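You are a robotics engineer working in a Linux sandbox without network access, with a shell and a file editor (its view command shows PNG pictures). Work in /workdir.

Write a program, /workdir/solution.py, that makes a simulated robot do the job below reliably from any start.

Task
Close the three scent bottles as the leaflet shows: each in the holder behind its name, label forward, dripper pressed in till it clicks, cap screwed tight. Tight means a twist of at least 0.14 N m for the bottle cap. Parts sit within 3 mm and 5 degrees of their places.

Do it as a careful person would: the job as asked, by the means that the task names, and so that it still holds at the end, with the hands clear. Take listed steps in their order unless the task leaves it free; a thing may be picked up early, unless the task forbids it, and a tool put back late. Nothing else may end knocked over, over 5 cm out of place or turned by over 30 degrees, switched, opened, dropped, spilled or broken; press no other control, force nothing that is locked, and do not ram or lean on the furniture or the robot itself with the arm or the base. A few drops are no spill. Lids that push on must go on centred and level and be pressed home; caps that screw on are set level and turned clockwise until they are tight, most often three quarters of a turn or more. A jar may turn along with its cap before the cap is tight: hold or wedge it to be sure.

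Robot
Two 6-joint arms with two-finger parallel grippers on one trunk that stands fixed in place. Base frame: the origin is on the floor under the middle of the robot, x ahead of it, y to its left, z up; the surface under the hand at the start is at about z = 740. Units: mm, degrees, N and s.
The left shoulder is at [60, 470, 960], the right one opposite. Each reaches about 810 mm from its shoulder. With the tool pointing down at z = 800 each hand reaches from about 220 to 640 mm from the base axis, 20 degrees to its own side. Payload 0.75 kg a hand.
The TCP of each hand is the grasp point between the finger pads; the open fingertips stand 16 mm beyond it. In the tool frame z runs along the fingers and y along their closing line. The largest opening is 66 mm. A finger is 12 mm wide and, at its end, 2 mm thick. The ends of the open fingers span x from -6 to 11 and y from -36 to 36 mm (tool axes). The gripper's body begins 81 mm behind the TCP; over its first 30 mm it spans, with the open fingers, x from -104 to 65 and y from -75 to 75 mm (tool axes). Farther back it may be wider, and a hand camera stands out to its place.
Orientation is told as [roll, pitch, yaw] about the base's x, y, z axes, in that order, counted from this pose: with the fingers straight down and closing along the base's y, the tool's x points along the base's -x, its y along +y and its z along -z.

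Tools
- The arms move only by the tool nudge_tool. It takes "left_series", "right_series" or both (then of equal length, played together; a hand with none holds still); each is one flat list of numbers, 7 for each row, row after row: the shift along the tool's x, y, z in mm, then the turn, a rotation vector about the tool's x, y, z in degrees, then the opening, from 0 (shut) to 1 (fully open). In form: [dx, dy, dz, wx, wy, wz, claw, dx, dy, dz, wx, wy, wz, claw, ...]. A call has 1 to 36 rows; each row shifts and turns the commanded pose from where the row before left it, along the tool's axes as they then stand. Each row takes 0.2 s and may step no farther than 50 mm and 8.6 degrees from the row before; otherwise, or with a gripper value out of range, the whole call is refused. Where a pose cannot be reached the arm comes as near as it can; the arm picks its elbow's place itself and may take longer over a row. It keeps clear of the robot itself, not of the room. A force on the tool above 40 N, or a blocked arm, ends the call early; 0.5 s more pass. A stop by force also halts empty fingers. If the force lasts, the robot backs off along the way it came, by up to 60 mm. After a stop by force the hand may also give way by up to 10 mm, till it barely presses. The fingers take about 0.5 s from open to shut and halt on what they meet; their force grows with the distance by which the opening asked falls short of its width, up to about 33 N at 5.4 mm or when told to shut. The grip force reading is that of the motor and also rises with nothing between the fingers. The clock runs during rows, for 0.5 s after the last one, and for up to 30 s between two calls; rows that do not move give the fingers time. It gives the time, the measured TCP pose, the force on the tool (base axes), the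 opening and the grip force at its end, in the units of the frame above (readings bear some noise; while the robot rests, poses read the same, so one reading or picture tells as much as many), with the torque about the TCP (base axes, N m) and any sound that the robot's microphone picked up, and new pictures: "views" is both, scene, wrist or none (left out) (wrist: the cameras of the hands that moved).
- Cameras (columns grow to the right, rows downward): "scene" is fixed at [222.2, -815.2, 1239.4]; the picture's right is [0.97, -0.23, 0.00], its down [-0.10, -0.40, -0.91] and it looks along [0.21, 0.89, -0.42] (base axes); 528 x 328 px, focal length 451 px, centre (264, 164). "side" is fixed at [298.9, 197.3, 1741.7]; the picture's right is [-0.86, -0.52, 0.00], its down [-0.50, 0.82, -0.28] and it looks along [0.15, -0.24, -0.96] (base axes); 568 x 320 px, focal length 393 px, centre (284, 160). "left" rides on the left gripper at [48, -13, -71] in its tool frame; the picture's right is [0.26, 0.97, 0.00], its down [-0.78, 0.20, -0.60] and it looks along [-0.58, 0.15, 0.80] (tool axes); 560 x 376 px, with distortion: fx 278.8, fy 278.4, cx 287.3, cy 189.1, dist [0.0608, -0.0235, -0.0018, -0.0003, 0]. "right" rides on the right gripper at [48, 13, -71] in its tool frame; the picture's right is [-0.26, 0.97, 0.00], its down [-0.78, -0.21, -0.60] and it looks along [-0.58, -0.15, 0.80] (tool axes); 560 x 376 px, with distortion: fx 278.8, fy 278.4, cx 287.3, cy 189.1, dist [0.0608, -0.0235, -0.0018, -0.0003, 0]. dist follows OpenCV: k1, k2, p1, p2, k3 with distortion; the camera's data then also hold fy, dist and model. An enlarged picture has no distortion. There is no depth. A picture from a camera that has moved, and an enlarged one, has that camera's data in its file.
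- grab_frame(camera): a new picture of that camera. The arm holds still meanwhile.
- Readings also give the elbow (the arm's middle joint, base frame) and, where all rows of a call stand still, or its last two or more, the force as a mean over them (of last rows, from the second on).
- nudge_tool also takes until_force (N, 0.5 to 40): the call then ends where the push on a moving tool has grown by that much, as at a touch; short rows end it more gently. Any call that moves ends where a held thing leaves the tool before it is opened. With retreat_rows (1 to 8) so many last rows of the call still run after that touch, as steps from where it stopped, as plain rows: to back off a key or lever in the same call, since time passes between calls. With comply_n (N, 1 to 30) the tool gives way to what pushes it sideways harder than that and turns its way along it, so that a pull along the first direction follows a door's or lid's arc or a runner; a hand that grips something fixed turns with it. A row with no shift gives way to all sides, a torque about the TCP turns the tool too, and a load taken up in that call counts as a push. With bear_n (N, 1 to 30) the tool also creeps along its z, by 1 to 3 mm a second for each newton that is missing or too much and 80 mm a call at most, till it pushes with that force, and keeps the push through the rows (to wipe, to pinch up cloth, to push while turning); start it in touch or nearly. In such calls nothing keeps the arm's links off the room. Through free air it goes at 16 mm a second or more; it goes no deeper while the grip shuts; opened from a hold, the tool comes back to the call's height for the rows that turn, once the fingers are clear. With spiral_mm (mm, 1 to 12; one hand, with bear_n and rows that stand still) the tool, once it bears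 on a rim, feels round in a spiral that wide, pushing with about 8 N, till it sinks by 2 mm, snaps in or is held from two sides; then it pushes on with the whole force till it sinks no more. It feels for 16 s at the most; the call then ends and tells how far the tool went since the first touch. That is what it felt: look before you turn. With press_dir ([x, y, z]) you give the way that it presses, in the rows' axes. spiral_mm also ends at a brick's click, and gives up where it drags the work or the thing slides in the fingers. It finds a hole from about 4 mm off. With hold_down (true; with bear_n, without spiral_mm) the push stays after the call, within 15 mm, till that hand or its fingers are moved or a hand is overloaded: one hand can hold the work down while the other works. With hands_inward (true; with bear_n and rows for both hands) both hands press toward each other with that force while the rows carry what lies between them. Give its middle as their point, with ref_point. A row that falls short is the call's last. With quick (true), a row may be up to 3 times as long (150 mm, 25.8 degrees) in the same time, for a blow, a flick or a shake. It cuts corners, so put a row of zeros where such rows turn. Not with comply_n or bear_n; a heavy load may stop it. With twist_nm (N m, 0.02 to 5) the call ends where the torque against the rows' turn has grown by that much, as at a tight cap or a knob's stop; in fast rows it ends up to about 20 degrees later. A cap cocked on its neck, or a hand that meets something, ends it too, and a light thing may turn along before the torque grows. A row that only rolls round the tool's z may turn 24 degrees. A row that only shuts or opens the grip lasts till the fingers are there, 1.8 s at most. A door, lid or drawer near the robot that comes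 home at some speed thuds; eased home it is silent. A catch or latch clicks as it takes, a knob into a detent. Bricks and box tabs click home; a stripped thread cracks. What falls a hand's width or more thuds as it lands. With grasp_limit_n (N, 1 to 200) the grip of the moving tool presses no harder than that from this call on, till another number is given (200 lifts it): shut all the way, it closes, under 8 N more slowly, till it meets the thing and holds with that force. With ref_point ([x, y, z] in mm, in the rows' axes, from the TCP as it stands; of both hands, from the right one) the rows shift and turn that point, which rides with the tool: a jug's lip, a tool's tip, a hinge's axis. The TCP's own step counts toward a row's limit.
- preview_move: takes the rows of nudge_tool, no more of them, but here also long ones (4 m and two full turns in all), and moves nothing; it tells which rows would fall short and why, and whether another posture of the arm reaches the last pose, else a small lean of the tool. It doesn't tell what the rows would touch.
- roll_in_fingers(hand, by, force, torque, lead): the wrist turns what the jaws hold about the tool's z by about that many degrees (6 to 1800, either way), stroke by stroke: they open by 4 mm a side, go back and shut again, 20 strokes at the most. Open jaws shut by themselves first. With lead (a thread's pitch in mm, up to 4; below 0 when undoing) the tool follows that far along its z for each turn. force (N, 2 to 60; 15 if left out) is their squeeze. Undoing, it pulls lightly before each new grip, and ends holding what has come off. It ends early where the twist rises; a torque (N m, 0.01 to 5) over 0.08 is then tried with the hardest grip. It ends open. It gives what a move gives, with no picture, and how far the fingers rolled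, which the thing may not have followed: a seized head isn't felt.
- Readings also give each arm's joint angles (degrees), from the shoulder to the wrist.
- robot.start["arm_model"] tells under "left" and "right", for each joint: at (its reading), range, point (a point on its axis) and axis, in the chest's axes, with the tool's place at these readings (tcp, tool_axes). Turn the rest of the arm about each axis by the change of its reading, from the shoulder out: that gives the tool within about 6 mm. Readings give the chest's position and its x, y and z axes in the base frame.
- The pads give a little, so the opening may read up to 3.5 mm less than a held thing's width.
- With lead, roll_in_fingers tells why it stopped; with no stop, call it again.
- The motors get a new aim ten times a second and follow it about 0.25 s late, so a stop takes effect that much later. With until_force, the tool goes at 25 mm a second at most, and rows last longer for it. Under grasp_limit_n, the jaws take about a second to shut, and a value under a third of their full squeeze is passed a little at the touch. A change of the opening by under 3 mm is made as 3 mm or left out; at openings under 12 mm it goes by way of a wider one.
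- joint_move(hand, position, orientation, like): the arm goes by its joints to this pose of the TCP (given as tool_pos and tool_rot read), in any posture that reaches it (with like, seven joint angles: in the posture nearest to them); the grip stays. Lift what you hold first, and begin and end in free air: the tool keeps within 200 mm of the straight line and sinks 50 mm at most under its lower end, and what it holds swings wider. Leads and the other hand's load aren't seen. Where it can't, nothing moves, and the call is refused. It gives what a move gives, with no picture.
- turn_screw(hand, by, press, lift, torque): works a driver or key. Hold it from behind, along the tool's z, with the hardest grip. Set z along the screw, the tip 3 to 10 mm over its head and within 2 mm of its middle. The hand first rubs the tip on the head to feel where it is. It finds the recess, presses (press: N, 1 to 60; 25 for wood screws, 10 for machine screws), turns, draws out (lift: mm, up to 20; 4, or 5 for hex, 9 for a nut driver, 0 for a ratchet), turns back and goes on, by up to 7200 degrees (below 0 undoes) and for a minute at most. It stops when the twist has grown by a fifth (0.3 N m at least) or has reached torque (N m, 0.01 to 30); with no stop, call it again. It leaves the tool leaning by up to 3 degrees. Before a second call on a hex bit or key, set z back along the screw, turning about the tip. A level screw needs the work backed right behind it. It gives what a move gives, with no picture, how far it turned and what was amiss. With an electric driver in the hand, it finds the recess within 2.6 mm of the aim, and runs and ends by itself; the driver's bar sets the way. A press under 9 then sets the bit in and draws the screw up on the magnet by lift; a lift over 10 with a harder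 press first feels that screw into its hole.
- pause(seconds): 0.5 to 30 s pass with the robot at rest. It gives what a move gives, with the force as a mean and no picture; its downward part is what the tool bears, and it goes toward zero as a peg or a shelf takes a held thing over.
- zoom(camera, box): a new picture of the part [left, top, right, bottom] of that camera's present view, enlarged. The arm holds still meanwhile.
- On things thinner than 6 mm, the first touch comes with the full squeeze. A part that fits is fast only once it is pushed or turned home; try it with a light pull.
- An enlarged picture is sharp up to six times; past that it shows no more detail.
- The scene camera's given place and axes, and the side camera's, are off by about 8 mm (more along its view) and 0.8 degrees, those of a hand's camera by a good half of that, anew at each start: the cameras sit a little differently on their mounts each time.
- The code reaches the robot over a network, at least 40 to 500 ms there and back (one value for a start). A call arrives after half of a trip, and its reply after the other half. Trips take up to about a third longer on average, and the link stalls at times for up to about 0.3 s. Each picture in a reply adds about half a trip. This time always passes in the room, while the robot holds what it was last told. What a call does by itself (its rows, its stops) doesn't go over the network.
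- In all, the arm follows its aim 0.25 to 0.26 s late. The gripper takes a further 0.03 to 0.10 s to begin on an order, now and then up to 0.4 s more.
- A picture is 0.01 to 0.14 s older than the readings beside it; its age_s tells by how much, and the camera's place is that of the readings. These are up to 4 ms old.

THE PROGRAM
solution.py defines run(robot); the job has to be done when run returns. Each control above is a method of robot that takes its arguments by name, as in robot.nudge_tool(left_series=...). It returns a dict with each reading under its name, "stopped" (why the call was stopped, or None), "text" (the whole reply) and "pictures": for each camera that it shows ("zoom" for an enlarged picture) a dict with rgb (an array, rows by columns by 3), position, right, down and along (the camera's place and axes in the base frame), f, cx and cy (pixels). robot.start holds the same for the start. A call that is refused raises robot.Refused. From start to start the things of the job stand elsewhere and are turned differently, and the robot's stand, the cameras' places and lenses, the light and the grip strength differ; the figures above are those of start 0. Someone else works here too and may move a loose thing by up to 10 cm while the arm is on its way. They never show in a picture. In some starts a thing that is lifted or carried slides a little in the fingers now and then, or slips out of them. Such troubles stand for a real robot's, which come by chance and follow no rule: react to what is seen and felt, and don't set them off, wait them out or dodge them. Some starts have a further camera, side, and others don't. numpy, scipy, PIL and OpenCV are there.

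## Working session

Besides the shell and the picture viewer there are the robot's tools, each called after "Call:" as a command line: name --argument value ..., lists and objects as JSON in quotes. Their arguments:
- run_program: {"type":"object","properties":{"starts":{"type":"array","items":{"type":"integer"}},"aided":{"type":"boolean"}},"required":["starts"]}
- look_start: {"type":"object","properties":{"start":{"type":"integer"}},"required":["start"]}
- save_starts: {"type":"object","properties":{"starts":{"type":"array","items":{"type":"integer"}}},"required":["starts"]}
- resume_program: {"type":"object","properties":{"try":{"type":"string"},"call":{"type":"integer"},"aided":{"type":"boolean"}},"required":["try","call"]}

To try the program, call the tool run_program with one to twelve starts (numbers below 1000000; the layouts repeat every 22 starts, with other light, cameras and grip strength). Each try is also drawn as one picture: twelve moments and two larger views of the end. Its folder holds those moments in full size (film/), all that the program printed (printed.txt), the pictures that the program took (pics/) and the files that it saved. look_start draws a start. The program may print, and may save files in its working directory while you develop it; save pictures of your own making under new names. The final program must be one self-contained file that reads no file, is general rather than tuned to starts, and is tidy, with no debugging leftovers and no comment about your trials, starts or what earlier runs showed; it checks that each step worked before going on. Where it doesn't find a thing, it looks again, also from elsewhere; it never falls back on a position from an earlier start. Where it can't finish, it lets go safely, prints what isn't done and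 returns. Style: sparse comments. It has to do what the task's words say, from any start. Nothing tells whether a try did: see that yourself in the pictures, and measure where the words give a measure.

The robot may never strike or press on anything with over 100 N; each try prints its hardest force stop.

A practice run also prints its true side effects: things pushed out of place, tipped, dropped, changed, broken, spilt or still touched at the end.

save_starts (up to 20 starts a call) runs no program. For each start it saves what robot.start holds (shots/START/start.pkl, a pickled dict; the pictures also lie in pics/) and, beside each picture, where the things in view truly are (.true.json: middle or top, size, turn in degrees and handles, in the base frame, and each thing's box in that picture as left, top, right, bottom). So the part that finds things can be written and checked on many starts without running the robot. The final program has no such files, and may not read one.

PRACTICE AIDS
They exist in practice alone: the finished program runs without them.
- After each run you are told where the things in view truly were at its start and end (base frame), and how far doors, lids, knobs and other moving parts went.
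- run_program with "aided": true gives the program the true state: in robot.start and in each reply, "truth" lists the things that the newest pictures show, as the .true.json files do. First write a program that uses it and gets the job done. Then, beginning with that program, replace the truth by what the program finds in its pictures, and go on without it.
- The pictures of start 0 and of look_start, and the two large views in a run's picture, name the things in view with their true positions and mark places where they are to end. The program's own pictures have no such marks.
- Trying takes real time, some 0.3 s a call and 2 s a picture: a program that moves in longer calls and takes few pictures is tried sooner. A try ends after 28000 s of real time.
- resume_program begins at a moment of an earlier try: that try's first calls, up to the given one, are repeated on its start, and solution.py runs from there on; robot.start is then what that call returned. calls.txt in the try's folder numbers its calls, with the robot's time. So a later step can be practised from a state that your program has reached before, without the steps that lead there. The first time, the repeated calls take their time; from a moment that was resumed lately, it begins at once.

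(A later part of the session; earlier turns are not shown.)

```bash
cd /workdir; cat src/d_arm.py src/e_calib.py
```

```text
# ---------------------------------------------------------------- arms

JOINTS = [0, 1, 3, 4, 5, 6]
STIFFNESS = np.radians(vec(43, 265, 227, 10, 37, 10))
WRIST_TO_TCP, UPPER_ARM, UPPER_ARM_BEND, FOREARM, MAX_OPENING = 200.0, 305.8, 11.23, 300.0, 66.0
TRAVEL_HEIGHT, TOUCH_FORCE = 905.0, 8.5

# How far a joint's command lies from the joint while it turns backwards, and forwards; refined as the arm moves.
LAGS = vec((-0.17, -3.0, -0.84, -0.24, -0.23, -0.22), (0.17, -0.3, -0.07, 0.24, 0.2, 0.22))
LAG_SPREAD = vec(0.12, 1.0, 0.35, 0.2, 0.2, 0.2)
ERROR_SLACK = np.r_[[2.5] * 6, 0.1, 0.15, 0.3, 0.7, 0.7, 0.3, [5.0] * 3, [0.6] * 3, [8.0] * 3, [0.8] * 3]


class Arm:
    """One arm. Poses are true ones; error holds what calibration found between them and the readings."""

    def __init__(self, robot, side):
        self.robot, self.side, self.sign = robot, side, 1 if side == "left" else -1
        start = robot.start
        model = start["arm_model"][side]
        chest = Pose(np.array(start["chest axes"]).T, start["chest position"])
        self.zero = np.array(model["at"])[JOINTS]
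        self.pivots = chest(np.array(model["point"])[JOINTS])
        self.axes = unit(np.array(model["axis"])[JOINTS] @ chest.R.T)
        self.crosses = np.array([np.cross(np.eye(3), axis) for axis in self.axes])
        self.home = chest @ Pose(Rotation.from_matrix(np.array(model["tool_axes"]).T).as_matrix(), model["tcp"])
        self.first_picture = start["pictures"][side]
        self.mount = self.home.inv() @ camera_pose(self.first_picture)
        self.set_error(np.zeros(len(ERROR_SLACK)))
        self.lags = LAGS.copy()
        self.q, self.held, self.grasp, self.clicked = self.zero.copy(), None, None, False
        self.read(start)
        self.command, self.aim = self.q.copy(), self.chain(self.q)[0]
        self.claw, self.lost_aim = min(self.opening / MAX_OPENING, 1.0), True

    # kinematics

    def set_error(self, error):
        self.error = error
        self.base = Pose().turned(error[9:12], self.pivots[1]).shifted(error[12:15])
        self.camera = Pose(turn(error[15:18]) @ self.mount.R, self.mount.p + error[18:21])
        self.shoulder = self.base(self.pivots[1])

    def chain(self, q):
        """The tool's pose as the readings have it, with each joint's pivot and axis."""
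        angle = np.radians(q - self.zero)[:, None, None]
        turns = np.eye(3) + np.sin(angle) * self.crosses + (1 - np.cos(angle)) * (self.crosses @ self.crosses)
        R, p = np.eye(3), np.zeros(3)
        pivots, axes = np.empty((6, 3)), np.empty((6, 3))
        for j in range(6):
            pivots[j], axes[j] = R @ self.pivots[j] + p, R @ self.axes[j]
            R = R @ turns[j]
            p = pivots[j] - R @ self.pivots[j]
        return Pose(R @ self.home.R, R @ self.home.p + p), pivots, axes

    def jacobian(self, q):
        tool, pivots, axes = self.chain(q)
        return np.vstack([np.cross(axes, tool.p - pivots).T, axes.T])

    def weight_torques(self, q):
        tool, pivots, axes = self.chain(q)
        centres = np.array([(pivots[1] + 2 * pivots[2]) / 3, (pivots[2] + pivots[4]) / 2, (pivots[4] + tool.p) / 2])
        return vec(*[np.cross((centres[k:] - pivots[j]).sum(0), -0.008 * UP) @ axes[j]
                     for k, j in enumerate((1, 2, 4))])

    def forward(self, q, torques=None):
        true = q + self.error[:6]
        true[[1, 2, 4]] += self.error[6:9] * (self.weight_torques(q) if torques is None else torques)
        return self.base @ self.chain(true)[0] @ Pose(p=self.error[21:24])

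    def solve(self, pose, q, forward=None):
        q = np.array(q, float)
        for _ in range(25):
            now = (forward or self.forward)(q)
            miss = np.r_[(pose.p - now.p) / 200, np.radians(turn_of(pose.R @ now.R.T))]
            if np.abs(miss).max() < 3e-5:
                return q
            J = self.jacobian(q) / vec(200, 200, 200, 1, 1, 1)[:, None]
            step = np.degrees(np.linalg.solve(J.T @ J + 1e-5 * np.eye(6), J.T @ miss))
            q += step * min(1, 15 / np.abs(step).max())
        raise Trouble(f"the {self.side} arm cannot reach {pose.p.round()}")

    def posture(self, p, R):
        """Joint angles, elbow up and wrist bent down, for tool poses; also the wrist's distance from the shoulder."""
        wrist = p - WRIST_TO_TCP * R[..., 2] - self.shoulder
        span = norm(wrist)
        reach = np.clip(span, 50, UPPER_ARM + FOREARM - 1)
        azimuth, drop = heading_of(wrist), np.degrees(np.arccos(wrist[..., 2] / span))
        upper = drop - np.degrees(np.arccos((reach ** 2 + UPPER_ARM ** 2 - FOREARM ** 2) / (2 * reach * UPPER_ARM)))
        fore = drop + np.degrees(np.arccos((reach ** 2 + FOREARM ** 2 - UPPER_ARM ** 2) / (2 * reach * FOREARM)))
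        W = np.swapaxes(tool_axes(azimuth, 180 - fore), -1, -2) @ R
        roll, spin = heading_of(W[..., 2]), np.degrees(np.arctan2(W[..., 2, 1], -W[..., 2, 0]))
        pitch = np.degrees(np.arccos(np.clip(W[..., 2, 2], -1, 1)))
        shoulder = upper - UPPER_ARM_BEND
        q = np.stack([-self.sign * azimuth, shoulder, fore - shoulder, -self.sign * roll, pitch, -self.sign * spin], -1)
        return q - self.error[:6], span

    def strain(self, p, R):
        """How awkward tool poses are for the arm: 0 at ease, infinite out of its range."""
        q, span = self.posture(p, R)
        limits = ((span, 535, 597), (span, 300, 230), (q[..., 1], 62, 69.5), (np.abs(q[..., 3]), 50, 100),
                  (q[..., 4], 40, 7), (q[..., 4], 100, 122), (np.abs(q[..., 5]), 90, 168))
        shares = np.array([ramp(value, easy, limit) for value, easy, limit in limits])
        return np.where(shares.max(0) < 1, (2 * shares ** 2 + 4 * shares ** 6).sum(0), np.inf)

    # readings and rows

    def read(self, reply):
        self.reply = reply
        turned = Rotation.from_euler("xyz", reply[self.side + "_tool_rot"], degrees=True).as_matrix()
        told = Pose(turned @ TOOL_DOWN, reply[self.side + "_tool_pos"])
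        q = np.array(reply[self.side + "_joint angles"])[JOINTS]
        J = self.jacobian(q) / vec(1, 1, 1, 0.004, 0.004, 0.004)[:, None]
        now = self.chain(q)[0]
        miss = np.r_[told.p - now.p, np.radians(turn_of(told.R @ now.R.T)) / 0.004]
        self.q = q + np.degrees(np.linalg.solve(J.T @ J + 4e3 * np.eye(6), J.T @ miss))
        self.opening, self.grip = reply[self.side + "_opening"], reply[self.side + "_finger_force"]
        self.force = np.array(reply[self.side + "_wrist_force"], float)
        self.torque = np.array(reply[self.side + "_wrist_torque"], float)
        for sound in re.findall("snap|click|pop", str(reply.get("heard"))):
            self.clicked = sound != "pop"

    @property
    def pose(self):
        return self.forward(self.q)

    @property
    def attitude(self):
        """Heading and tilt of the tool."""
        R = self.pose.R
        heading = self.pose.yaw
        return heading, float(np.degrees(np.arctan2(R[:, 2] @ turn(UP * heading)[:, 0], -R[2, 2])))

    def call(self, control, **arguments):
        try:
            return getattr(self.robot, control)(**arguments)
        except self.robot.Refused as refusal:
            raise Trouble(f"{control} was refused: {refusal}") from refusal

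    def send(self, commands, still=0, **options):
        """Play joint commands as rows, one or more for each. Returns why the call stopped, or None."""
        if self.lost_aim:
            self.regain_aim()
        rows, aims = [], []
        aim = self.aim
        for command in commands:
            target = self.chain(command)[0]
            shift, twist = target.p - aim.p, turn_of(aim.R.T @ target.R)
            n = int(max(norm(shift) / 45, norm(twist) / 8)) + 1
            for _ in range(n):
                rows.append([*(aim.R.T @ shift / n), *(twist / n), self.claw])
                aim = Pose(aim.R @ turn(twist / n), aim.p + shift / n)
                aims.append((aim, command))
        rows += [[0] * 6 + [self.claw]] * still
        aims += [(aim, commands[-1] if len(commands) else self.command)] * still
        for i in range(0, len(rows), 36):
            series = [float(x) for row in rows[i:i + 36] for x in row]
            self.read(self.call("nudge_tool", **{self.side + "_series": series}, **options))
            self.aim, self.command = aims[min(i + 36, len(rows)) - 1]
            if self.reply["stopped"] or "out of reach" in self.reply["text"]:
                self.command, self.aim, self.lost_aim = self.q.copy(), self.chain(self.q)[0], True
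                return self.reply["stopped"] or ("out of reach" if i + 36 < len(rows) else None)
        return None

    def regain_aim(self):
        """Make the commanded pose a known one again: one that holds the arm where it is."""
        command = self.q + self.band(self.q).mean(0)
        aim = self.chain(command)[0]
        angles = Rotation.from_matrix(aim.R @ TOOL_DOWN).as_euler("xyz", degrees=True)
        with suppress(Trouble):
            self.read(self.call("joint_move", hand=self.side, position=aim.p.tolist(), orientation=angles.tolist(),
                                like=list(self.reply[self.side + "_joint angles"])))
            self.command, self.aim, self.lost_aim = command, aim, False

    def band(self, q):
        """The lowest and highest commands, counted from the joints, at which friction holds them still."""
        load = 1.5 if self.held and self.held.kind == "bottle" else 0.0
        return self.lags * vec(1, self.weight_torques(q)[0] / 9, 1, 1, 1, 1) + self.give(q, UP * load)

    def give(self, q, force=(0, 0, 0), torque=(0, 0, 0)):
        """The joint offsets that make the tool exert this force and torque."""
        return self.jacobian(q).T @ np.r_[np.array(force) / 1000, torque] / STIFFNESS

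    def follow(self, poses, force=(0, 0, 0), learn=True, **options):
        """Go through the poses, a row each, leading every joint by its friction lag."""
        if self.lost_aim:
            self.regain_aim()
        path = [self.q]
        for pose in poses:
            path.append(self.solve(pose, path[-1]))
        lead, commands = self.command - self.q, []
        for before, q in zip(path, path[1:]):
            low, high = self.band(q)
            lead = np.clip(lead, low, high)
            lead += (np.where(q > before, high, low) - lead) * np.clip(np.abs(q - before) / 0.06, 0, 1)
            commands.append(q + lead + self.give(q, force))
        stopped = self.send(commands, **options)
        if learn and not self.lost_aim and len(path) > 3:
            way = vec(-1, 1)[:, None]
            moved = (way * (path[-1] - path[-4]) > 0.15) & (way * (self.q - path[0]) > 1)
            lags = self.lags + 0.25 * moved * (self.command - self.q - self.band(self.q))
            self.lags = np.clip(lags, LAGS - LAG_SPREAD, LAGS + LAG_SPREAD)
        return stopped

    def miss(self, target, point=(0, 0, 0)):
        now, point = self.pose, np.array(point, float)
        return target(point) - now(point), turn_of(target.R @ now.R.T)

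    def correct(self, target, point=(0, 0, 0), gain=(0.8, 0.8, 0.6)):
        """One step of feedback towards a pose close by."""
        if self.lost_aim:
            self.regain_aim()
        now = self.pose
        shift, twist = self.miss(target, point)
        twist = 0.5 * twist * np.clip(1 - 0.4 / (norm(twist) + 1e-6), 0, 1)
        step = self.solve(now.turned(twist, now(np.array(point, float))).shifted(shift * gain), self.q) - self.q
        way = np.sign(step)
        command = self.command + step
        slack = way * (self.q + np.choose(step > 0, self.band(self.q)) - command)
        if abs(step[0]) > 0.012:
            command[0] += way[0] * max(slack[0] + abs(step[0]) - 0.035, 0)
        if abs(step[1]) > 0.09:
            command[1] += way[1] * np.clip(slack[1] - 0.3, 0, 0.7)
        self.check(self.send([command]))

    def settle(self, target, point, level, height, degrees, tries=14):
        """Correct till a point of the tool is within the tolerances, which widen with each try."""
        for attempt in range(tries):
            shift, twist = self.miss(target, point)
            if max(norm(shift[:2]) / level, abs(shift[2]) / height, norm(twist) / degrees) < 1 + attempt / tries:
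                note("settled", attempt, shift, twist)
                return
            if self.force[2] > 14:
                raise Trouble(f"the {self.side} hand has met something")
            self.correct(target, point)
        note("unsettled", shift, twist)

    def check(self, stopped):
        if stopped:
            raise Trouble(f"the {self.side} arm was stopped: {stopped}")

    def line(self, target, speed=30.0, start=None):
        """Poses on the straight way to a target, easing in and out."""
        start = start or self.pose
        shift, twist = target.p - start.p, turn_of(target.R @ start.R.T)
        n = int(1.5 * max(norm(shift) / speed, 4 * norm(twist) / speed)) + 2
        return [Pose(turn(twist * s) @ start.R, start.p + shift * s) for s in eased(n)]

    def move(self, target, speed=30.0):
        self.check(self.follow(self.line(target, speed)))

    def lift(self, target, speed=8.0):
        """Move up to a pose, and on till the arm no longer hangs below it."""
        self.move(target, speed)
        for _ in range(6):
            if self.miss(target)[0][2] < 3.5:
                break
            note("short", self.miss(target)[0])
            self.correct(target, gain=(0.5, 0.5, 1))

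    def lower(self, target, point, entry=0.0, until=-6.0, tolerance=0.35):
        """Creep down the vertical through a pose till the tool bears on something, or is until above the pose.

        It waits just above the entry till it is in line. Returns how far above the pose it ends."""
        before, waits = np.inf, 0
        for _ in range(90):
            shift = self.miss(target, point)[0]
            gap = -shift[2]
            trace(shift, self.force[2])
            if gap < until + 0.7 or (before - gap < 0.35 and self.force[2] > TOUCH_FORCE):
                break
            step = 3.0 if gap < entry - 3 else np.clip(gap - max(entry + 2, until), 1.3, 3)
            if -0.2 < gap - entry < 3 and norm(shift[:2]) > tolerance * (1 + waits / 8):
                step, waits = 0.5 * (gap - entry - 2), waits + 1
            before = gap
            self.correct(target.shifted(UP * (gap - step)), point, (0.8, 0.8, 1))
        note("lower", traced())
        return gap

    def relax(self, push):
        """Stay in place with the motors pushing down by this much."""
        return self.send([self.q + self.band(self.q).mean(0) + self.give(self.q, -UP * push)])

    def route(self, start, target, speed=35.0):
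        """Poses from start to target: the tip goes straight and the wrist's joints turn evenly."""
        (q0, _), (q1, _) = self.posture(start.p, start.R), self.posture(target.p, target.R)
        q0, q1 = self.solve(start, q0), self.solve(target, q1)
        n = int(1.5 * max(norm(target.p - start.p), 4 * np.abs(q1 - q0).max()) / speed) + 2
        poses = []
        for s in eased(n)[:-1]:
            q, p = q0 + s * (q1 - q0), start.p + s * (target.p - start.p)
            for _ in range(4):
                R = self.forward(q).R
                pose = self.pulled_in(Pose(R, p), 595)
                q[:3] = self.posture(pose.p, R)[0][:3]
            poses.append(pose)
        return poses + [target]

    def raised(self, pose, height):
        return self.pulled_in(pose.shifted(UP * max(height - pose.p[2], 0)), 598)

    def travel(self, target, height=TRAVEL_HEIGHT):
        """Take the hand up, over everything and down to a pose."""
        if self.pose.p[2] < height - 12:
            self.move(self.raised(self.pose, height), 15)
            self.regain_aim()
        over = self.raised(target, height)
        down = self.line(target, 20, over) if target.p[2] < height else []
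        self.check(self.follow(self.route(self.pose, over, 40) + down))

    def pulled_in(self, pose, span):
        """The pose, drawn level towards the shoulder as far as needed to bring the wrist within a span."""
        wrist = pose.p - WRIST_TO_TCP * pose.R[:, 2] - self.shoulder
        excess = norm(wrist[:2]) - np.sqrt(max(span ** 2 - wrist[2] ** 2, 1))
        return pose.shifted(-max(excess, 0) * unit(wrist * vec(1, 1, 0)))

    def set_opening(self, millimetres, **options):
        claw = float(np.clip(millimetres / MAX_OPENING, 0, 1))
        if abs(claw - self.claw) > 0.01 or abs(self.opening - millimetres) > 3:
            self.claw = claw
            self.send([], still=2, **options)

    # pictures

    def finger_solids(self):
        pose = self.pose
        return [pose(part) for part in finger_parts(self.opening)]

    def snap(self, region=None):
        """A picture of the hand's camera; enlarged to the given points, if any."""
        self.read(self.robot.pause(seconds=0.5))
        pose = self.pose @ self.camera
        if region is None:
            picture = self.call("grab_frame", camera=self.side)["pictures"][self.side]
        else:
            whole = View(self.first_picture, pose)
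            uv = np.clip(whole.project(region), 0, whole.size)
            half = np.maximum((uv.max(0) - uv.min(0)) / 2, whole.size / 10)
            centre = np.clip((uv.max(0) + uv.min(0)) / 2, half, whole.size - half)
            frame = [int(round(x)) for x in (*(centre - half), *(centre + half))]
            picture = self.call("zoom", camera=self.side, box=frame)["pictures"]["zoom"]
        view = View(picture, pose, screens=self.finger_solids())
        view.arm, view.q, view.opening = self, self.q, self.opening
        return view


# ---------------------------------------------------------------- calibration on the holder

def plane_grid(x, y, z, step):
    X, Y = np.meshgrid(np.arange(x[0], x[1], step), np.arange(y[0], y[1], step), indexing="ij")
    return np.stack([X, Y, np.full(X.shape, float(z))], -1)


def tag_masks(image):
    r, g, b = np.moveaxis(image / (image.sum(-1, keepdims=True) + 30), -1, 0)
    return [(g - r > 0.04) & (g - b > 0.04), (b - r > 0.08) & (b - g > 0.01), (r - g > 0.2) & (g - b < 0.09)]


def spot_holder(view, orders, x=(350, 700), y=(-330, 280), yaws=range(-20, 21, 4)):
    """Search for the row of three name tags. Returns score, colour order, pose and apparent scale."""
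    grid = plane_grid(x, y, TABLE + HOLDER_HEIGHT, 2.0)
    masks = [mask.astype(np.float32) for mask in tag_masks(sample(view.image, view.project(grid)))]
    dx, dy = np.meshgrid(np.arange(-20, 21) * 2.0, np.arange(-24, 25) * 2.0, indexing="ij")
    best = (0.0, None, None, 1.0)
    for yaw, scale in itertools.product(yaws, (0.9, 1.0, 1.1)):
        R = turn(UP * yaw)
        across, along = np.abs(dx * R[0, 0] + dy * R[1, 0]) / scale, np.abs(dx * R[0, 1] + dy * R[1, 1]) / scale
        inside, near = (across < 11) & (along < 33), (across < 18) & (along < 40)
        kernel = (np.where(inside, 1, -1.0 * near) / inside.sum()).astype(np.float32)
        fits = [np.clip(cv2.filter2D(mask, -1, kernel, borderType=cv2.BORDER_CONSTANT), -0.2, 1) for mask in masks]
        pitch = np.round(R[:2, 1] * POCKET_PITCH * scale / 2).astype(int)
        for order in orders:
            score = sum(np.roll(fits[scent], pitch * (slot - 1), (0, 1)) for slot, scent in enumerate(order))
            if score.max() > best[0]:
                tag = grid[np.unravel_index(score.argmax(), score.shape)]
                best = (float(score.max()), order, Pose(R, tag + R @ vec(TAG_AHEAD, 0, -HOLDER_HEIGHT)), scale)
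    return best


def fit_fingers(views):
    """Where the open fingertips are in the camera's own axes, from pictures with changing background."""
    arm, opening = views[0].arm, views[0].opening
    view = View(arm.first_picture, arm.mount)
    view.image = np.mean([v.image for v in views], 0)
    share = np.linspace(0.12, 0.88, 12)[:, None]
    lines = [(edge + vec(0, opening / 2, 0)) * vec(1, side, 1) for side in (-1, 1) for edge in FINGER_EDGES]
    points = np.vstack([a + share * (b - a) for a, b in lines])
    ahead = points + np.repeat([unit(b - a) for a, b in lines], len(share), 0)
    inside = np.repeat([vec(2, side * (opening / 2 + 2), 0) for side in (-1, 1)], 3 * len(share), 0)

    def outward():
        normal = unit(view.project(ahead) - view.project(points))[:, ::-1] * vec(1, -1)
        return normal * np.sign(((view.project(points) - view.project(inside)) * normal).sum(1))[:, None]

    def place(x):
        view.pose = Pose(turn(x[:3]) @ arm.mount.R, arm.mount.p + x[3:])

    grey = cv2.GaussianBlur(np.log(view.image[..., 0] + 20), (0, 0), 1.5)
    shifts = box(np.arange(-20, 21, 1.5), np.arange(-14, 15, 1.0), np.arange(-22, 23, 1.5))
    uv, normal = view.project(points[::2] - shifts[:, None]), outward()[::2]
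    contrast = np.minimum(sample(grey, uv + 3 * normal) - sample(grey, uv - 3 * normal), 0.6).mean(1)
    x = np.r_[0, 0, 0, shifts[contrast.argmax()]]
    for reach in (6, 4, 3, 2):
        place(x)
        uv, normal = view.project(points), outward()
        offset, clear = find_edges(view, uv, normal, np.tile(DARK, (len(uv), 1)), reach)

        def residual(x):
            place(x)
            return np.r_[(((view.project(points) - uv) * normal).sum(1) - offset) * clear, 1.5 * x[:3]]

        x = least_squares(residual, x, loss="soft_l1", f_scale=0.3).x
    place(x)
    tips = np.array([[3.5, -opening / 2, 16], [3.5, opening / 2, 16]])
    return tips, view.pose.inv()(tips), view.pose


def guess_camera(view, holder, order):
    """A first guess of a camera's pose from the name tags in its picture, or None."""
    x, y = holder.pose.p[:2]
    score, _, seen, scale = spot_holder(view, [order], (x - 140, x + 70), (y - 200, y + 200),
                                        holder.pose.yaw + np.arange(-9, 10, 3))
    if score < 0.9:
        return None
    top, local = UP * HOLDER_HEIGHT, seen.inv() @ view.pose
    return holder.pose @ Pose(local.R, top + (local.p - top) / scale)


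def locate_camera(wide, close, pose, mount, holder):
    """The camera's pose in the holder's axes, from a wide and an enlarged picture; None if it is unclear."""
    for view, reaches in ((wide, (6, 5, 4)), (wide, (3, 2, 1.5)), (close, (2, 1.5, 1, 0.7))):
        view.pose, view.slack = pose, vec(5, 5, 5, 20, 20, 20)
        view.screens = [(pose @ mount.inv())(part) for part in finger_parts(view.opening)]
        adjust([view], [holder], reaches)
        pose = view.pose
    return holder.pose.inv() @ pose if holder.match > 0.55 and holder.seen > 110 else None


def calibrate(arms, sights, fingers, holder):
    """Fit both arms' errors, and the holder's place, to camera poses measured against the holder."""
    n = len(ERROR_SLACK)
    centre = UP * HOLDER_HEIGHT
    torques = [view.arm.weight_torques(view.q) for view, _ in sights]

    def residual(x):
        placed = standing(x[0], x[1], TABLE, x[2]).inv()
        out = []
        for k, arm in enumerate(arms):
            arm.set_error(x[3 + k * n:3 + (k + 1) * n])
            tips, measured, _ = fingers[arm.side]
            out += [arm.error / ERROR_SLACK, (arm.camera.inv()(tips) - measured).ravel() / 0.2]
        for (view, measured), torque in zip(sights, torques):
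            camera = placed @ view.arm.forward(view.q, torque) @ view.arm.camera
            out += [(camera.inv()(centre) - measured.inv()(centre)) / 0.4, turn_of(camera.R @ measured.R.T) / 0.12]
        return np.concatenate(out)

    x = np.r_[holder.pose.p[:2], holder.pose.yaw, np.concatenate([arm.error for arm in arms])]
    scale, weights = np.r_[5, 5, 1, ERROR_SLACK, ERROR_SLACK], np.ones(len(residual(x)))
    for soft in (1e3, 1e3, 12, 6, 4, 3, 3, 3):
        now = residual(x)
        weights[-6 * len(sights):] = 1 / np.sqrt(1 + (now[-6 * len(sights):] / soft) ** 2)
        slopes = np.array([(residual(x + 0.01 * step) - now) / 0.01 for step in np.diag(scale)])
        x = x - scale * np.linalg.lstsq((slopes * weights).T, now * weights, rcond=None)[0]
    misses = residual(x)[-6 * len(sights):].reshape(-1, 6)
    holder.pose = standing(x[0], x[1], TABLE, x[2])
    return np.sqrt((misses ** 2).mean(1))
```

```bash
cd /workdir; cat src/e_find.py src/f_cell.py
```

```text
# ---------------------------------------------------------------- finding the parts

LABEL_HUES = vec(49, 23, -130)


class Sighting:
    """A wide view, with its colours taken relative to the table's."""

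    def __init__(self, view, holder):
        self.view = view
        self.clear = (~view.mask(view.screens, 3)).astype(np.float32)
        y = holder.pose.p[1]
        table = plane_grid((260, 660), (y - 300, y + 300), TABLE, 6)
        logs = np.log(view.image + 8)
        samples, shown = self.pick(logs, table)
        tone = logs - np.median(samples[shown] if shown.any() else logs.reshape(-1, 3), 0)
        light, cool, green = tone.mean(-1), tone[..., 2] - tone[..., 0], tone[..., 1] - tone[..., 0]
        self.tones = np.dstack([light, cool, green])
        wood = ramp(np.abs(cool), 0.26, 0.16) * ramp(np.abs(green), 0.14, 0.09) * ramp(light, -1.0, -0.8)
        tape = ramp(cool, 0.85, 1.0) * ramp(green - 0.57 * cool, 0.03, -0.03) * ramp(light, -0.5, -0.3)
        self.classes = {
            "bottle": ramp(light, -0.25, -0.5) * ramp(green, -0.08, -0.2),
            "cap": ramp(light, -0.45, -0.75) * ramp(cool, -0.15, 0.05) * ramp(green, 0.7, 0.5),
            "dripper": ramp(light, -0.6, -0.35) * ramp(cool, 0.15, 0.3) * ramp(cool, 1.1, 0.85),
            "table": ndimage.grey_closing(np.maximum(wood, tape), 5)}

    def pick(self, image, points, clear=None):
        """The picture's values at some points, and which of them it shows."""
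        uv = self.view.project(points)
        shown = (sample(self.clear if clear is None else clear, uv) > 0.9) & (self.view.depth(points) > 20)
        return sample(image, uv), shown

    def unhidden(self, body, blockers):
        """Where in the picture neither the fingers nor nearer things hide a body."""
        nearer = [s for b in blockers if self.view.depth(b.centre) < self.view.depth(body.centre) for s in b.solids()]
        return self.clear * ~self.view.mask(nearer, 1)


def agreement(sightings, kind, points):
    """The share of the pictures that show a kind's colour at the points."""
    votes, count = 0.0, 0.3
    for sighting in sightings:
        values, shown = sighting.pick(sighting.classes[kind], points)
        weight = shown * np.minimum(1, (380 / norm(points - sighting.view.pose.p)) ** 2)
        votes, count = votes + values * weight, count + weight
    return votes / count


def hot_spots(sightings, kind, heights, radius, x, y):
    """Places where the pictures agree on a patch of a kind's colour, the clearest first."""
    step = 3.0
    maps = [agreement(sightings, kind, plane_grid(x, y, TABLE + height, step)) for height in heights]
    share = np.prod(maps, 0) ** (1 / len(maps))
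    patch, around = (ndimage.gaussian_filter(share, size * radius / step) for size in (0.3, 2))
    score = patch - 0.8 * around
    peaks = np.argwhere((score == ndimage.maximum_filter(score, int(2.4 * radius / step))) & (score > 0.2))
    return [vec(x[0], y[0]) + step * peak for peak in sorted(peaks, key=lambda peak: -score[tuple(peak)])]


def fit_part(part, sightings, slack, blockers, reaches):
    """Fit a part to the nearest pictures that show it."""
    views = [s.view for s in sightings if s.pick(s.clear, part.centre[None])[1][0]]
    views = sorted(views, key=lambda view: norm(view.pose.p - part.centre))[:6]
    poses = [view.pose for view in views]
    for view in views:
        view.slack = vec(0, 0, 0, 1, 1, 1)
    part.loosen(slack)
    adjust(views, [part], reaches, blockers)
    for view, pose in zip(views, poses):
        view.pose, view.slack = pose, np.zeros(6)


def read_label(bottle, sightings, blockers):
    """Add what the pictures show of the four faces, and turn the bottle's axes so that the label is on the -x one.

    While no label has been seen, the least seen face takes its place."""
    white = box((-20,), (-9, -3, 3, 9), (43.5, 47.7, 52))
    coloured = box((-20,), (-12, -10, 10, 12), (31, 35, 61, 65))
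    for sighting in sightings:
        view, clear = sighting.view, sighting.unhidden(bottle, blockers)
        for face in range(4):
            pose = bottle.pose @ standing(0, 0, 0, 90 * face)
            ray = view.pose.p - pose(white.mean(0))
            facing = unit(ray) @ -pose.R[:, 0]
            (middle, a), (bands, b) = (sighting.pick(sighting.tones, pose(p), clear) for p in (white, coloured))
            if facing > 0.2 and min(a.mean(), b.mean()) > 0.4:
                whiteness = (ramp(middle[a, 0], -0.8, -0.4) * ramp(middle[a, 1], -0.1, 0.2)).mean()
                weight = a.mean() * min(1.0, facing * view.focal[0] / norm(ray)) ** 2
                bottle.faces[face] += weight * np.r_[1, whiteness, np.median(bands[b, 1:], 0)]
    seen, whiteness = bottle.faces[:, 0], bottle.faces[:, 1]
    misses = np.abs(wrap(heading_of(bottle.faces[:, 2:])[:, None] - LABEL_HUES))
    labelled = whiteness / (seen + 0.04) * ramp(misses.min(1), 45, 25)
    face = labelled.argmax() if labelled.max() > 0.45 else (seen - whiteness).argmin()
    note("label", labelled, seen, bottle.faces[face, 2:] / max(seen[face], 1e-6))
    bottle.pose, bottle.faces = bottle.pose @ standing(0, 0, 0, 90 * face), np.roll(bottle.faces, -face, 0)
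    bottle.scent = int(misses[face].argmin()) if labelled.max() > 0.45 else None
    bottle.shape = bottle_shape(bottle.scent)


PROBES = {"bottle": ((15, 50, 85), 17), "cap": ((8, 22), 14), "dripper": ((15,), 9)}
LYING_PROBES = {"bottle": (12, 28), "cap": (8, 22), "dripper": (11,)}


def find_seated(kind, seat, sightings, known):
    """The part of a kind that the pictures show at a seat, if any."""
    part = Part(kind, seat)
    fit_part(part, sightings, (0, 0, 0, 1.5, 1.5, 2), known, (4, 3, 2, 1.5))
    colour = agreement(sightings, kind, part.pose(np.outer(PROBES[kind][0], UP))).mean()
    note("seat", kind, desc(part.pose), part.match, colour)
    return part if part.match > 0.5 and colour > 0.4 else None


def rest_poses(kind, place, leans, shifts=(0,)):
    """Starting poses for a fit: each lean, turned every way that looks different."""
    poses = []
    for lean in leans:
        headings = range(0, 360, 30) if lean % 180 else (0, 30, 60) if kind == "bottle" else (0,)
        poses += [resting(kind, place, heading, lean).shifted(shift * turn(UP * heading)[:, 0])
                  for heading in headings for shift in shifts]
    return poses


def fit_resting(kind, poses, sightings, blockers, coarse):
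    """The part that fits best, of those started from some poses on the table."""
    tried = [Part(kind, pose) for pose in poses]
    for count, turning, doubt, reaches in ((len(tried), 15, 8, coarse), (6, 15, 8, coarse), (3, 5, 3, (2, 1.5, 1))):
        tried = tried[:count]
        for part in tried:
            fit_part(part, sightings, (0, 0, turning * part.sided, doubt, doubt, 1), blockers, reaches)
        tried.sort(key=lambda part: -part.match)
    return tried[0]


def find_parts(kind, count, sightings, x, y, known, fallen):
    """What may be parts of a kind on the table, apart from the known things, the likeliest first."""
    heights, radius = PROBES[kind]
    found = []

    def spots(heights, taken):
        return [spot for spot in hot_spots(sightings, kind, heights, radius, x, y)
                if not any(body.covers(spot, radius / 2) for body in taken)]

    def add(poses, blockers, rank):
        part = fit_resting(kind, poses, sightings, blockers, radius * vec(0.6, 0.4, 0.25, 0.2))
        part.match *= ramp(agreement(sightings, kind, part.pose(np.outer(heights, UP))).mean(), 0.2, 0.5)
        part.match -= 0.04 * max(rank + 1 - count, 0)
        found.append(part)

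    guesses = [Part(kind, standing(*spot)) for spot in spots(heights, known)[:count + 4]]
    for rank, guess in enumerate(guesses):
        later = guesses[rank + 1:count] if kind == "bottle" and not fallen else []
        add(rest_poses(kind, guess.pose.p, (0,)), known + found + later, rank)
    sure = [part for part in found if part.match > 0.7]
    if fallen and len(sure) < count:
        shifts = (-36, -12, 12, 36) if kind == "bottle" else (0,)
        for rank, spot in enumerate(spots(LYING_PROBES[kind], known + sure)[:2 * (count - len(sure)) + 2]):
            add(rest_poses(kind, spot, LEANS[kind][1:2], shifts), known + sure, rank)
    best = []
    for part in sorted(found, key=lambda part: -part.match):
        if part.match > (0.3 if fallen else 0.45) and not any(b.covers(part.centre, radius / 2) for b in known + best):
            best.append(part)
    note(kind, *[f"{p.centre[:2].round()}{p.pose.lean:.0f}:{p.match:.2f}" + "!" * (p not in best) for p in found])
    return best


def find_mouth(cap, sightings, blockers):
    """Turn a cap's pose end for end if the pictures show that its dark, open end is the other one."""
    shades = []
    for end, outward in ((0.0, -1), (CAP.height, 1)):
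        ratios = []
        for sighting in sightings:
            view, clear = sighting.view, sighting.unhidden(cap, blockers)
            (inner, a), (rim, b) = (sighting.pick(view.image, cap.pose(ring(r, end)), clear) for r in (8, 13.2))
            facing = outward * unit(view.pose.p - cap.pose(UP * end)) @ cap.pose.R[:, 2]
            if facing > 0.2 and min(a.mean(), b.mean()) > 0.6:
                ratios.append((np.median(inner[a]) + 4) / (np.median(rim[b]) + 4))
        shades.append(min(ratios, default=0.52))
    note("mouth", shades)
    if shades[1] < shades[0]:
        cap.pose = cap.pose.turned(180 * cap.pose.R[:, 0], cap.centre)


class Relief:
    """Heights of everything that stands about, on a grid."""
    STEP, X, Y = 4.0, (100, 900), (-800, 800)
    BASE_FRONT, BASE_TOP = 205.0, 840.0

    def __init__(self, sightings, known):
        """The ground is raised wherever no picture shows the table through it, known things aside."""
        grid = plane_grid(self.X, self.Y, TABLE, 2 * self.STEP)
        points = grid[:, :, None] + np.arange(0, 260, 12.0)[:, None] * UP
        solids = [solid for body in known for solid in body.solids()]
        votes = []
        for sighting in sightings:
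            clear = sighting.clear * ~sighting.view.mask(solids, 4)
            values, shown = sighting.pick(sighting.classes["table"], points, clear)
            votes.append((values, shown & (norm(points - sighting.view.pose.p) < 700)))
        bare = sum(((values - 0.5) * shown)[..., 0] for values, shown in votes) > -0.01
        on_table = ndimage.binary_opening(bare, np.ones((7, 7))) | (grid[..., 0] < 640)
        table, count = 0.0, 0.0
        for sighting, (values, shown) in zip(sightings, votes):
            eye = sighting.view.pose.p
            ends = eye + (points - eye) * ((eye[2] - TABLE) / np.maximum(eye[2] - points[..., 2:], 1))
            i, j = np.moveaxis(self.cells(ends) // 2, -1, 0)
            table, count = table + values * shown * on_table[i, j], count + shown
        filled = np.cumprod((table < np.minimum(0.2 * count, 1.6) + 0.01)[..., 1:], -1).sum(-1) * (count[..., 1] > 0)
        filled = ndimage.grey_opening(filled * (grid[..., 0] > self.BASE_FRONT + 40), 3)
        heights = np.where(grid[..., 0] < self.BASE_FRONT, self.BASE_TOP, TABLE + 12.0 * (filled + (filled > 0)))
        self.heights = np.kron(heights, np.ones((2, 2)))

    def cells(self, points):
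        index = np.round((points[..., :2] - vec(self.X[0], self.Y[0])) / self.STEP).astype(int)
        return np.clip(index, 0, (vec(np.ptp(self.X), np.ptp(self.Y)) / self.STEP).astype(int) - 1)


# ---------------------------------------------------------------- the work place

CALIBRATION_VIEWS = vec((0, 8, 935), (25, 25, 920), (-20, 38, 905), (-45, 30, 910), (-45, 8, 950), (-70, 33, 910),
                        (-90, 25, 925), (-105, 10, 960))
SURVEY_VIEWS = ((590, 300, 940, -105, 20), (470, 330, 1010, -90, 0), (330, 110, 1040, 0, -10), (330, 290, 1030, -60, 0))
FURTHER_VIEWS = ((300, 400, 1000, 0, -10), (480, 150, 960, -60, -5), (330, -20, 980, -40, -15))
KINDS = ("bottle", "dripper", "cap")


class Cell:
    """The arms, and what is known of the things on the table."""

    def __init__(self, robot):
        self.robot = robot
        self.arms = [Arm(robot, "left"), Arm(robot, "right")]
        self.holder, self.order, self.relief, self.parts = None, None, None, []

    def park(self, arm):
        pose = Pose(tool_axes(-20 * arm.sign, 5), (340, 420 * arm.sign, 990))
        if norm(arm.pose.p - pose.p) > 40:
            arm.travel(pose)

    def travel(self, arm, target):
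        self.park(self.arms[arm is self.arms[0]])
        arm.travel(target)

    def aimed(self, arm, target, heading, tilt, height, through=(0, 0, 22)):
        """The reachable tool pose at this height that best shows the target behind a point of the tool."""
        R = tool_axes(heading, tilt)
        sight = R @ unit(through - arm.camera.p)
        camera = R @ arm.camera.p + UP * height
        p = target + sight * (camera[2] - target[2]) / sight[2] - R @ arm.camera.p
        return arm.pulled_in(Pose(R, p), 575)

    def placed(self, kind, slot):
        return next((part for part in self.parts if part.kind == kind and part.slot == slot), None)

    def seat(self, kind, slot):
        """Where a part comes to rest at a pocket."""
        if kind == "bottle":
            return self.holder.pose @ standing(0, (1 - slot) * POCKET_PITCH, POCKET_FLOOR)
        return standing(*self.placed("bottle", slot).pose(UP * (DRIPPER_HOME if kind == "dripper" else CAP_LOOSE)))

    def done(self, kind, slot):
        return any(part.kind == kind and part.slot == slot and part.home for part in self.parts)

    def due(self, kind):
        """The pockets at which a part of this kind is the next to be made fast."""
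        below = KINDS[:KINDS.index(kind)]
        return [slot for slot in range(3) if not self.done(kind, slot) and all(self.done(k, slot) for k in below)]

    def open_seats(self, kind):
        return [slot for slot in self.due(kind) if not self.placed(kind, slot)]

    def others(self, *left_out, slot=None):
        """The known things, but for some parts and what is at one pocket."""
        parts = [part for part in self.parts if part not in left_out and (slot is None or part.slot != slot)]
        return [self.holder] + parts

    def find_holder(self, thorough):
        orders = list(itertools.permutations(range(3)))
        found = [spot_holder(View(picture), orders) for picture in self.robot.start["pictures"].values()]
        for arm, y in itertools.product(self.arms, (40, 160, -60)):
            if max(f[0] for f in found) > 1.6 and not thorough:
                break
            self.travel(arm, Pose(tool_axes(-10 * arm.sign, 15), (370, y * arm.sign, 990)))
            found.append(spot_holder(arm.snap(), orders))
        score, self.order, pose, _ = max(found, key=lambda f: f[0])
        if score < 1.2:
            raise Trouble("the holder was not found")
        self.holder = Body(holder_shape(self.order), pose)

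    def sight_holder(self, arm, offset):
        """Look at the holder from many sides. Returns the fingers' fit and the views with their measured poses."""
        target = self.holder.pose(vec(-20, 0, HOLDER_HEIGHT))
        arm.set_opening(MAX_OPENING)
        views, pairs = [], []
        for heading, tilt, height in CALIBRATION_VIEWS + offset:
            pose = self.aimed(arm, target, heading * arm.sign, tilt, height)
            if np.isfinite(arm.strain(pose.p, pose.R)):
                self.travel(arm, pose)
                wide = arm.snap()
                views.append(wide)
                guess = guess_camera(wide, self.holder, self.order)
                if guess:
                    pairs.append((wide, arm.snap((wide.pose @ guess.inv())(self.holder.surroundings(6))), guess))
        fingers = fit_fingers(views)
        sights = [(close, locate_camera(wide, close, guess, fingers[2], self.holder)) for wide, close, guess in pairs]
        sights = [(view, pose) for view, pose in sights if pose]
        if len(sights) < 4:
            raise Trouble(f"the {arm.side} camera did not see the holder well enough")
        return fingers, sights

    def calibrate(self, offset):
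        fingers, sights = {}, []
        for arm in self.arms:
            arm.set_error(np.zeros(len(ERROR_SLACK)))
            fingers[arm.side], found = self.sight_holder(arm, offset)
            sights += found
        misses = calibrate(self.arms, sights, fingers, self.holder)
        note("calibration", misses.round(1), self.holder.pose.p, self.holder.pose.yaw)
        if np.median(misses) > 4:
            raise Trouble("the arms could not be calibrated on the holder")

    def prepare(self):
        """Find the holder and calibrate on it, from other places if that fails."""
        for attempt, offset in enumerate(vec((0, 0, 0), (8, -4, 25), (-8, 4, 45))):
            try:
                self.find_holder(attempt > 0)
                return self.calibrate(offset)
            except FAILURES as trouble:
                print("Trying again:", trouble)
        raise Trouble("the holder could not be measured")

    def look_round(self, stations):
        sightings = []
        for arm in sorted(self.arms, key=lambda arm: abs(arm.pose.p[1])):
            for x, y, z, heading, tilt in stations:
                pose = Pose(tool_axes(heading * arm.sign, tilt), (x, self.holder.pose.p[1] + y * arm.sign, z))
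                self.travel(arm, arm.pulled_in(pose, 575))
                arm.set_opening(MAX_OPENING)
                sightings.append(Sighting(arm.snap(), self.holder))
        return sightings

    def inspect(self, part, blockers, overview):
        """Look closely at what may be a part, to see how it rests. Returns it, or None if it is something else.

        Wide pictures of its surroundings are added to the overview."""
        arm = min(self.arms, key=lambda arm: norm(arm.shoulder - part.centre))
        sightings = []
        for heading in heading_of(part.centre - arm.shoulder) + vec(-50, 0, 50):
            self.travel(arm, self.aimed(arm, part.centre, heading, 12, TRAVEL_HEIGHT, (20, 0, 16)))
            arm.set_opening(MAX_OPENING)
            overview.append(Sighting(arm.snap(), self.holder))
            sightings.append(Sighting(arm.snap(part.surroundings(18)), self.holder))
        poses = [part.pose, *rest_poses(part.kind, part.centre, LEANS[part.kind])]
        part = fit_resting(part.kind, poses, sightings, blockers, (5, 4, 3, 2))
        if part.kind == "cap":
            find_mouth(part, sightings, blockers)
        note("inspect", part.kind, part.centre, part.pose.lean, part.pose.yaw, part.match, part.seen)
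        shot([s.view for s in sightings], [part])
        return part if part.match > 0.62 and part.seen > 30 else None

    def gather(self, kind, sightings, before):
        """Note the parts of a kind that the pictures show; those that have moved since before are inspected."""
        for slot in self.open_seats(kind):
            part = find_seated(kind, self.seat(kind, slot), sightings, self.others())
            if part:
                part.slot = None if kind == "bottle" else slot
                self.parts.append(part)
        wanted = 3 - sum(part.kind == kind for part in self.parts)
        y = self.holder.pose.p[1] + vec(-1, 1) * (500 if before else 440)
        found = find_parts(kind, wanted, sightings, (225, 730), y, self.others(), bool(before)) if wanted else []
        settled = [old for old in before if old.kind == kind and old.upright and not old.doubtful]
        for k, part in enumerate(found):
            stayed = any(norm(old.centre - part.centre) < 6 for old in settled)
            if wanted and before and not (stayed and part.upright and part.match > 0.65):
                part = self.inspect(part, self.others() + found[k + 1:k + wanted], sightings)
            if wanted and part and not any(body.covers(part.centre, 3) for body in self.others()):
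                self.parts.append(part)
                wanted -= 1

    def survey(self):
        """Find all loose parts and the heights of everything else, from more places if anything is amiss."""
        before, sightings = self.parts, []
        for stations in [SURVEY_VIEWS + FURTHER_VIEWS] if before else [SURVEY_VIEWS, FURTHER_VIEWS]:
            sightings += self.look_round(stations)
            self.parts = [part for part in before if part.home]
            for kind in KINDS:
                self.gather(kind, sightings, before)
            if len(self.parts) == 3 * len(KINDS):
                break
        for part in self.parts:
            if part.kind == "bottle" and part.slot is None and part.upright:
                read_label(part, sightings, self.others(part))
        self.relief = Relief(sightings, self.others())
        keep(sightings)
```

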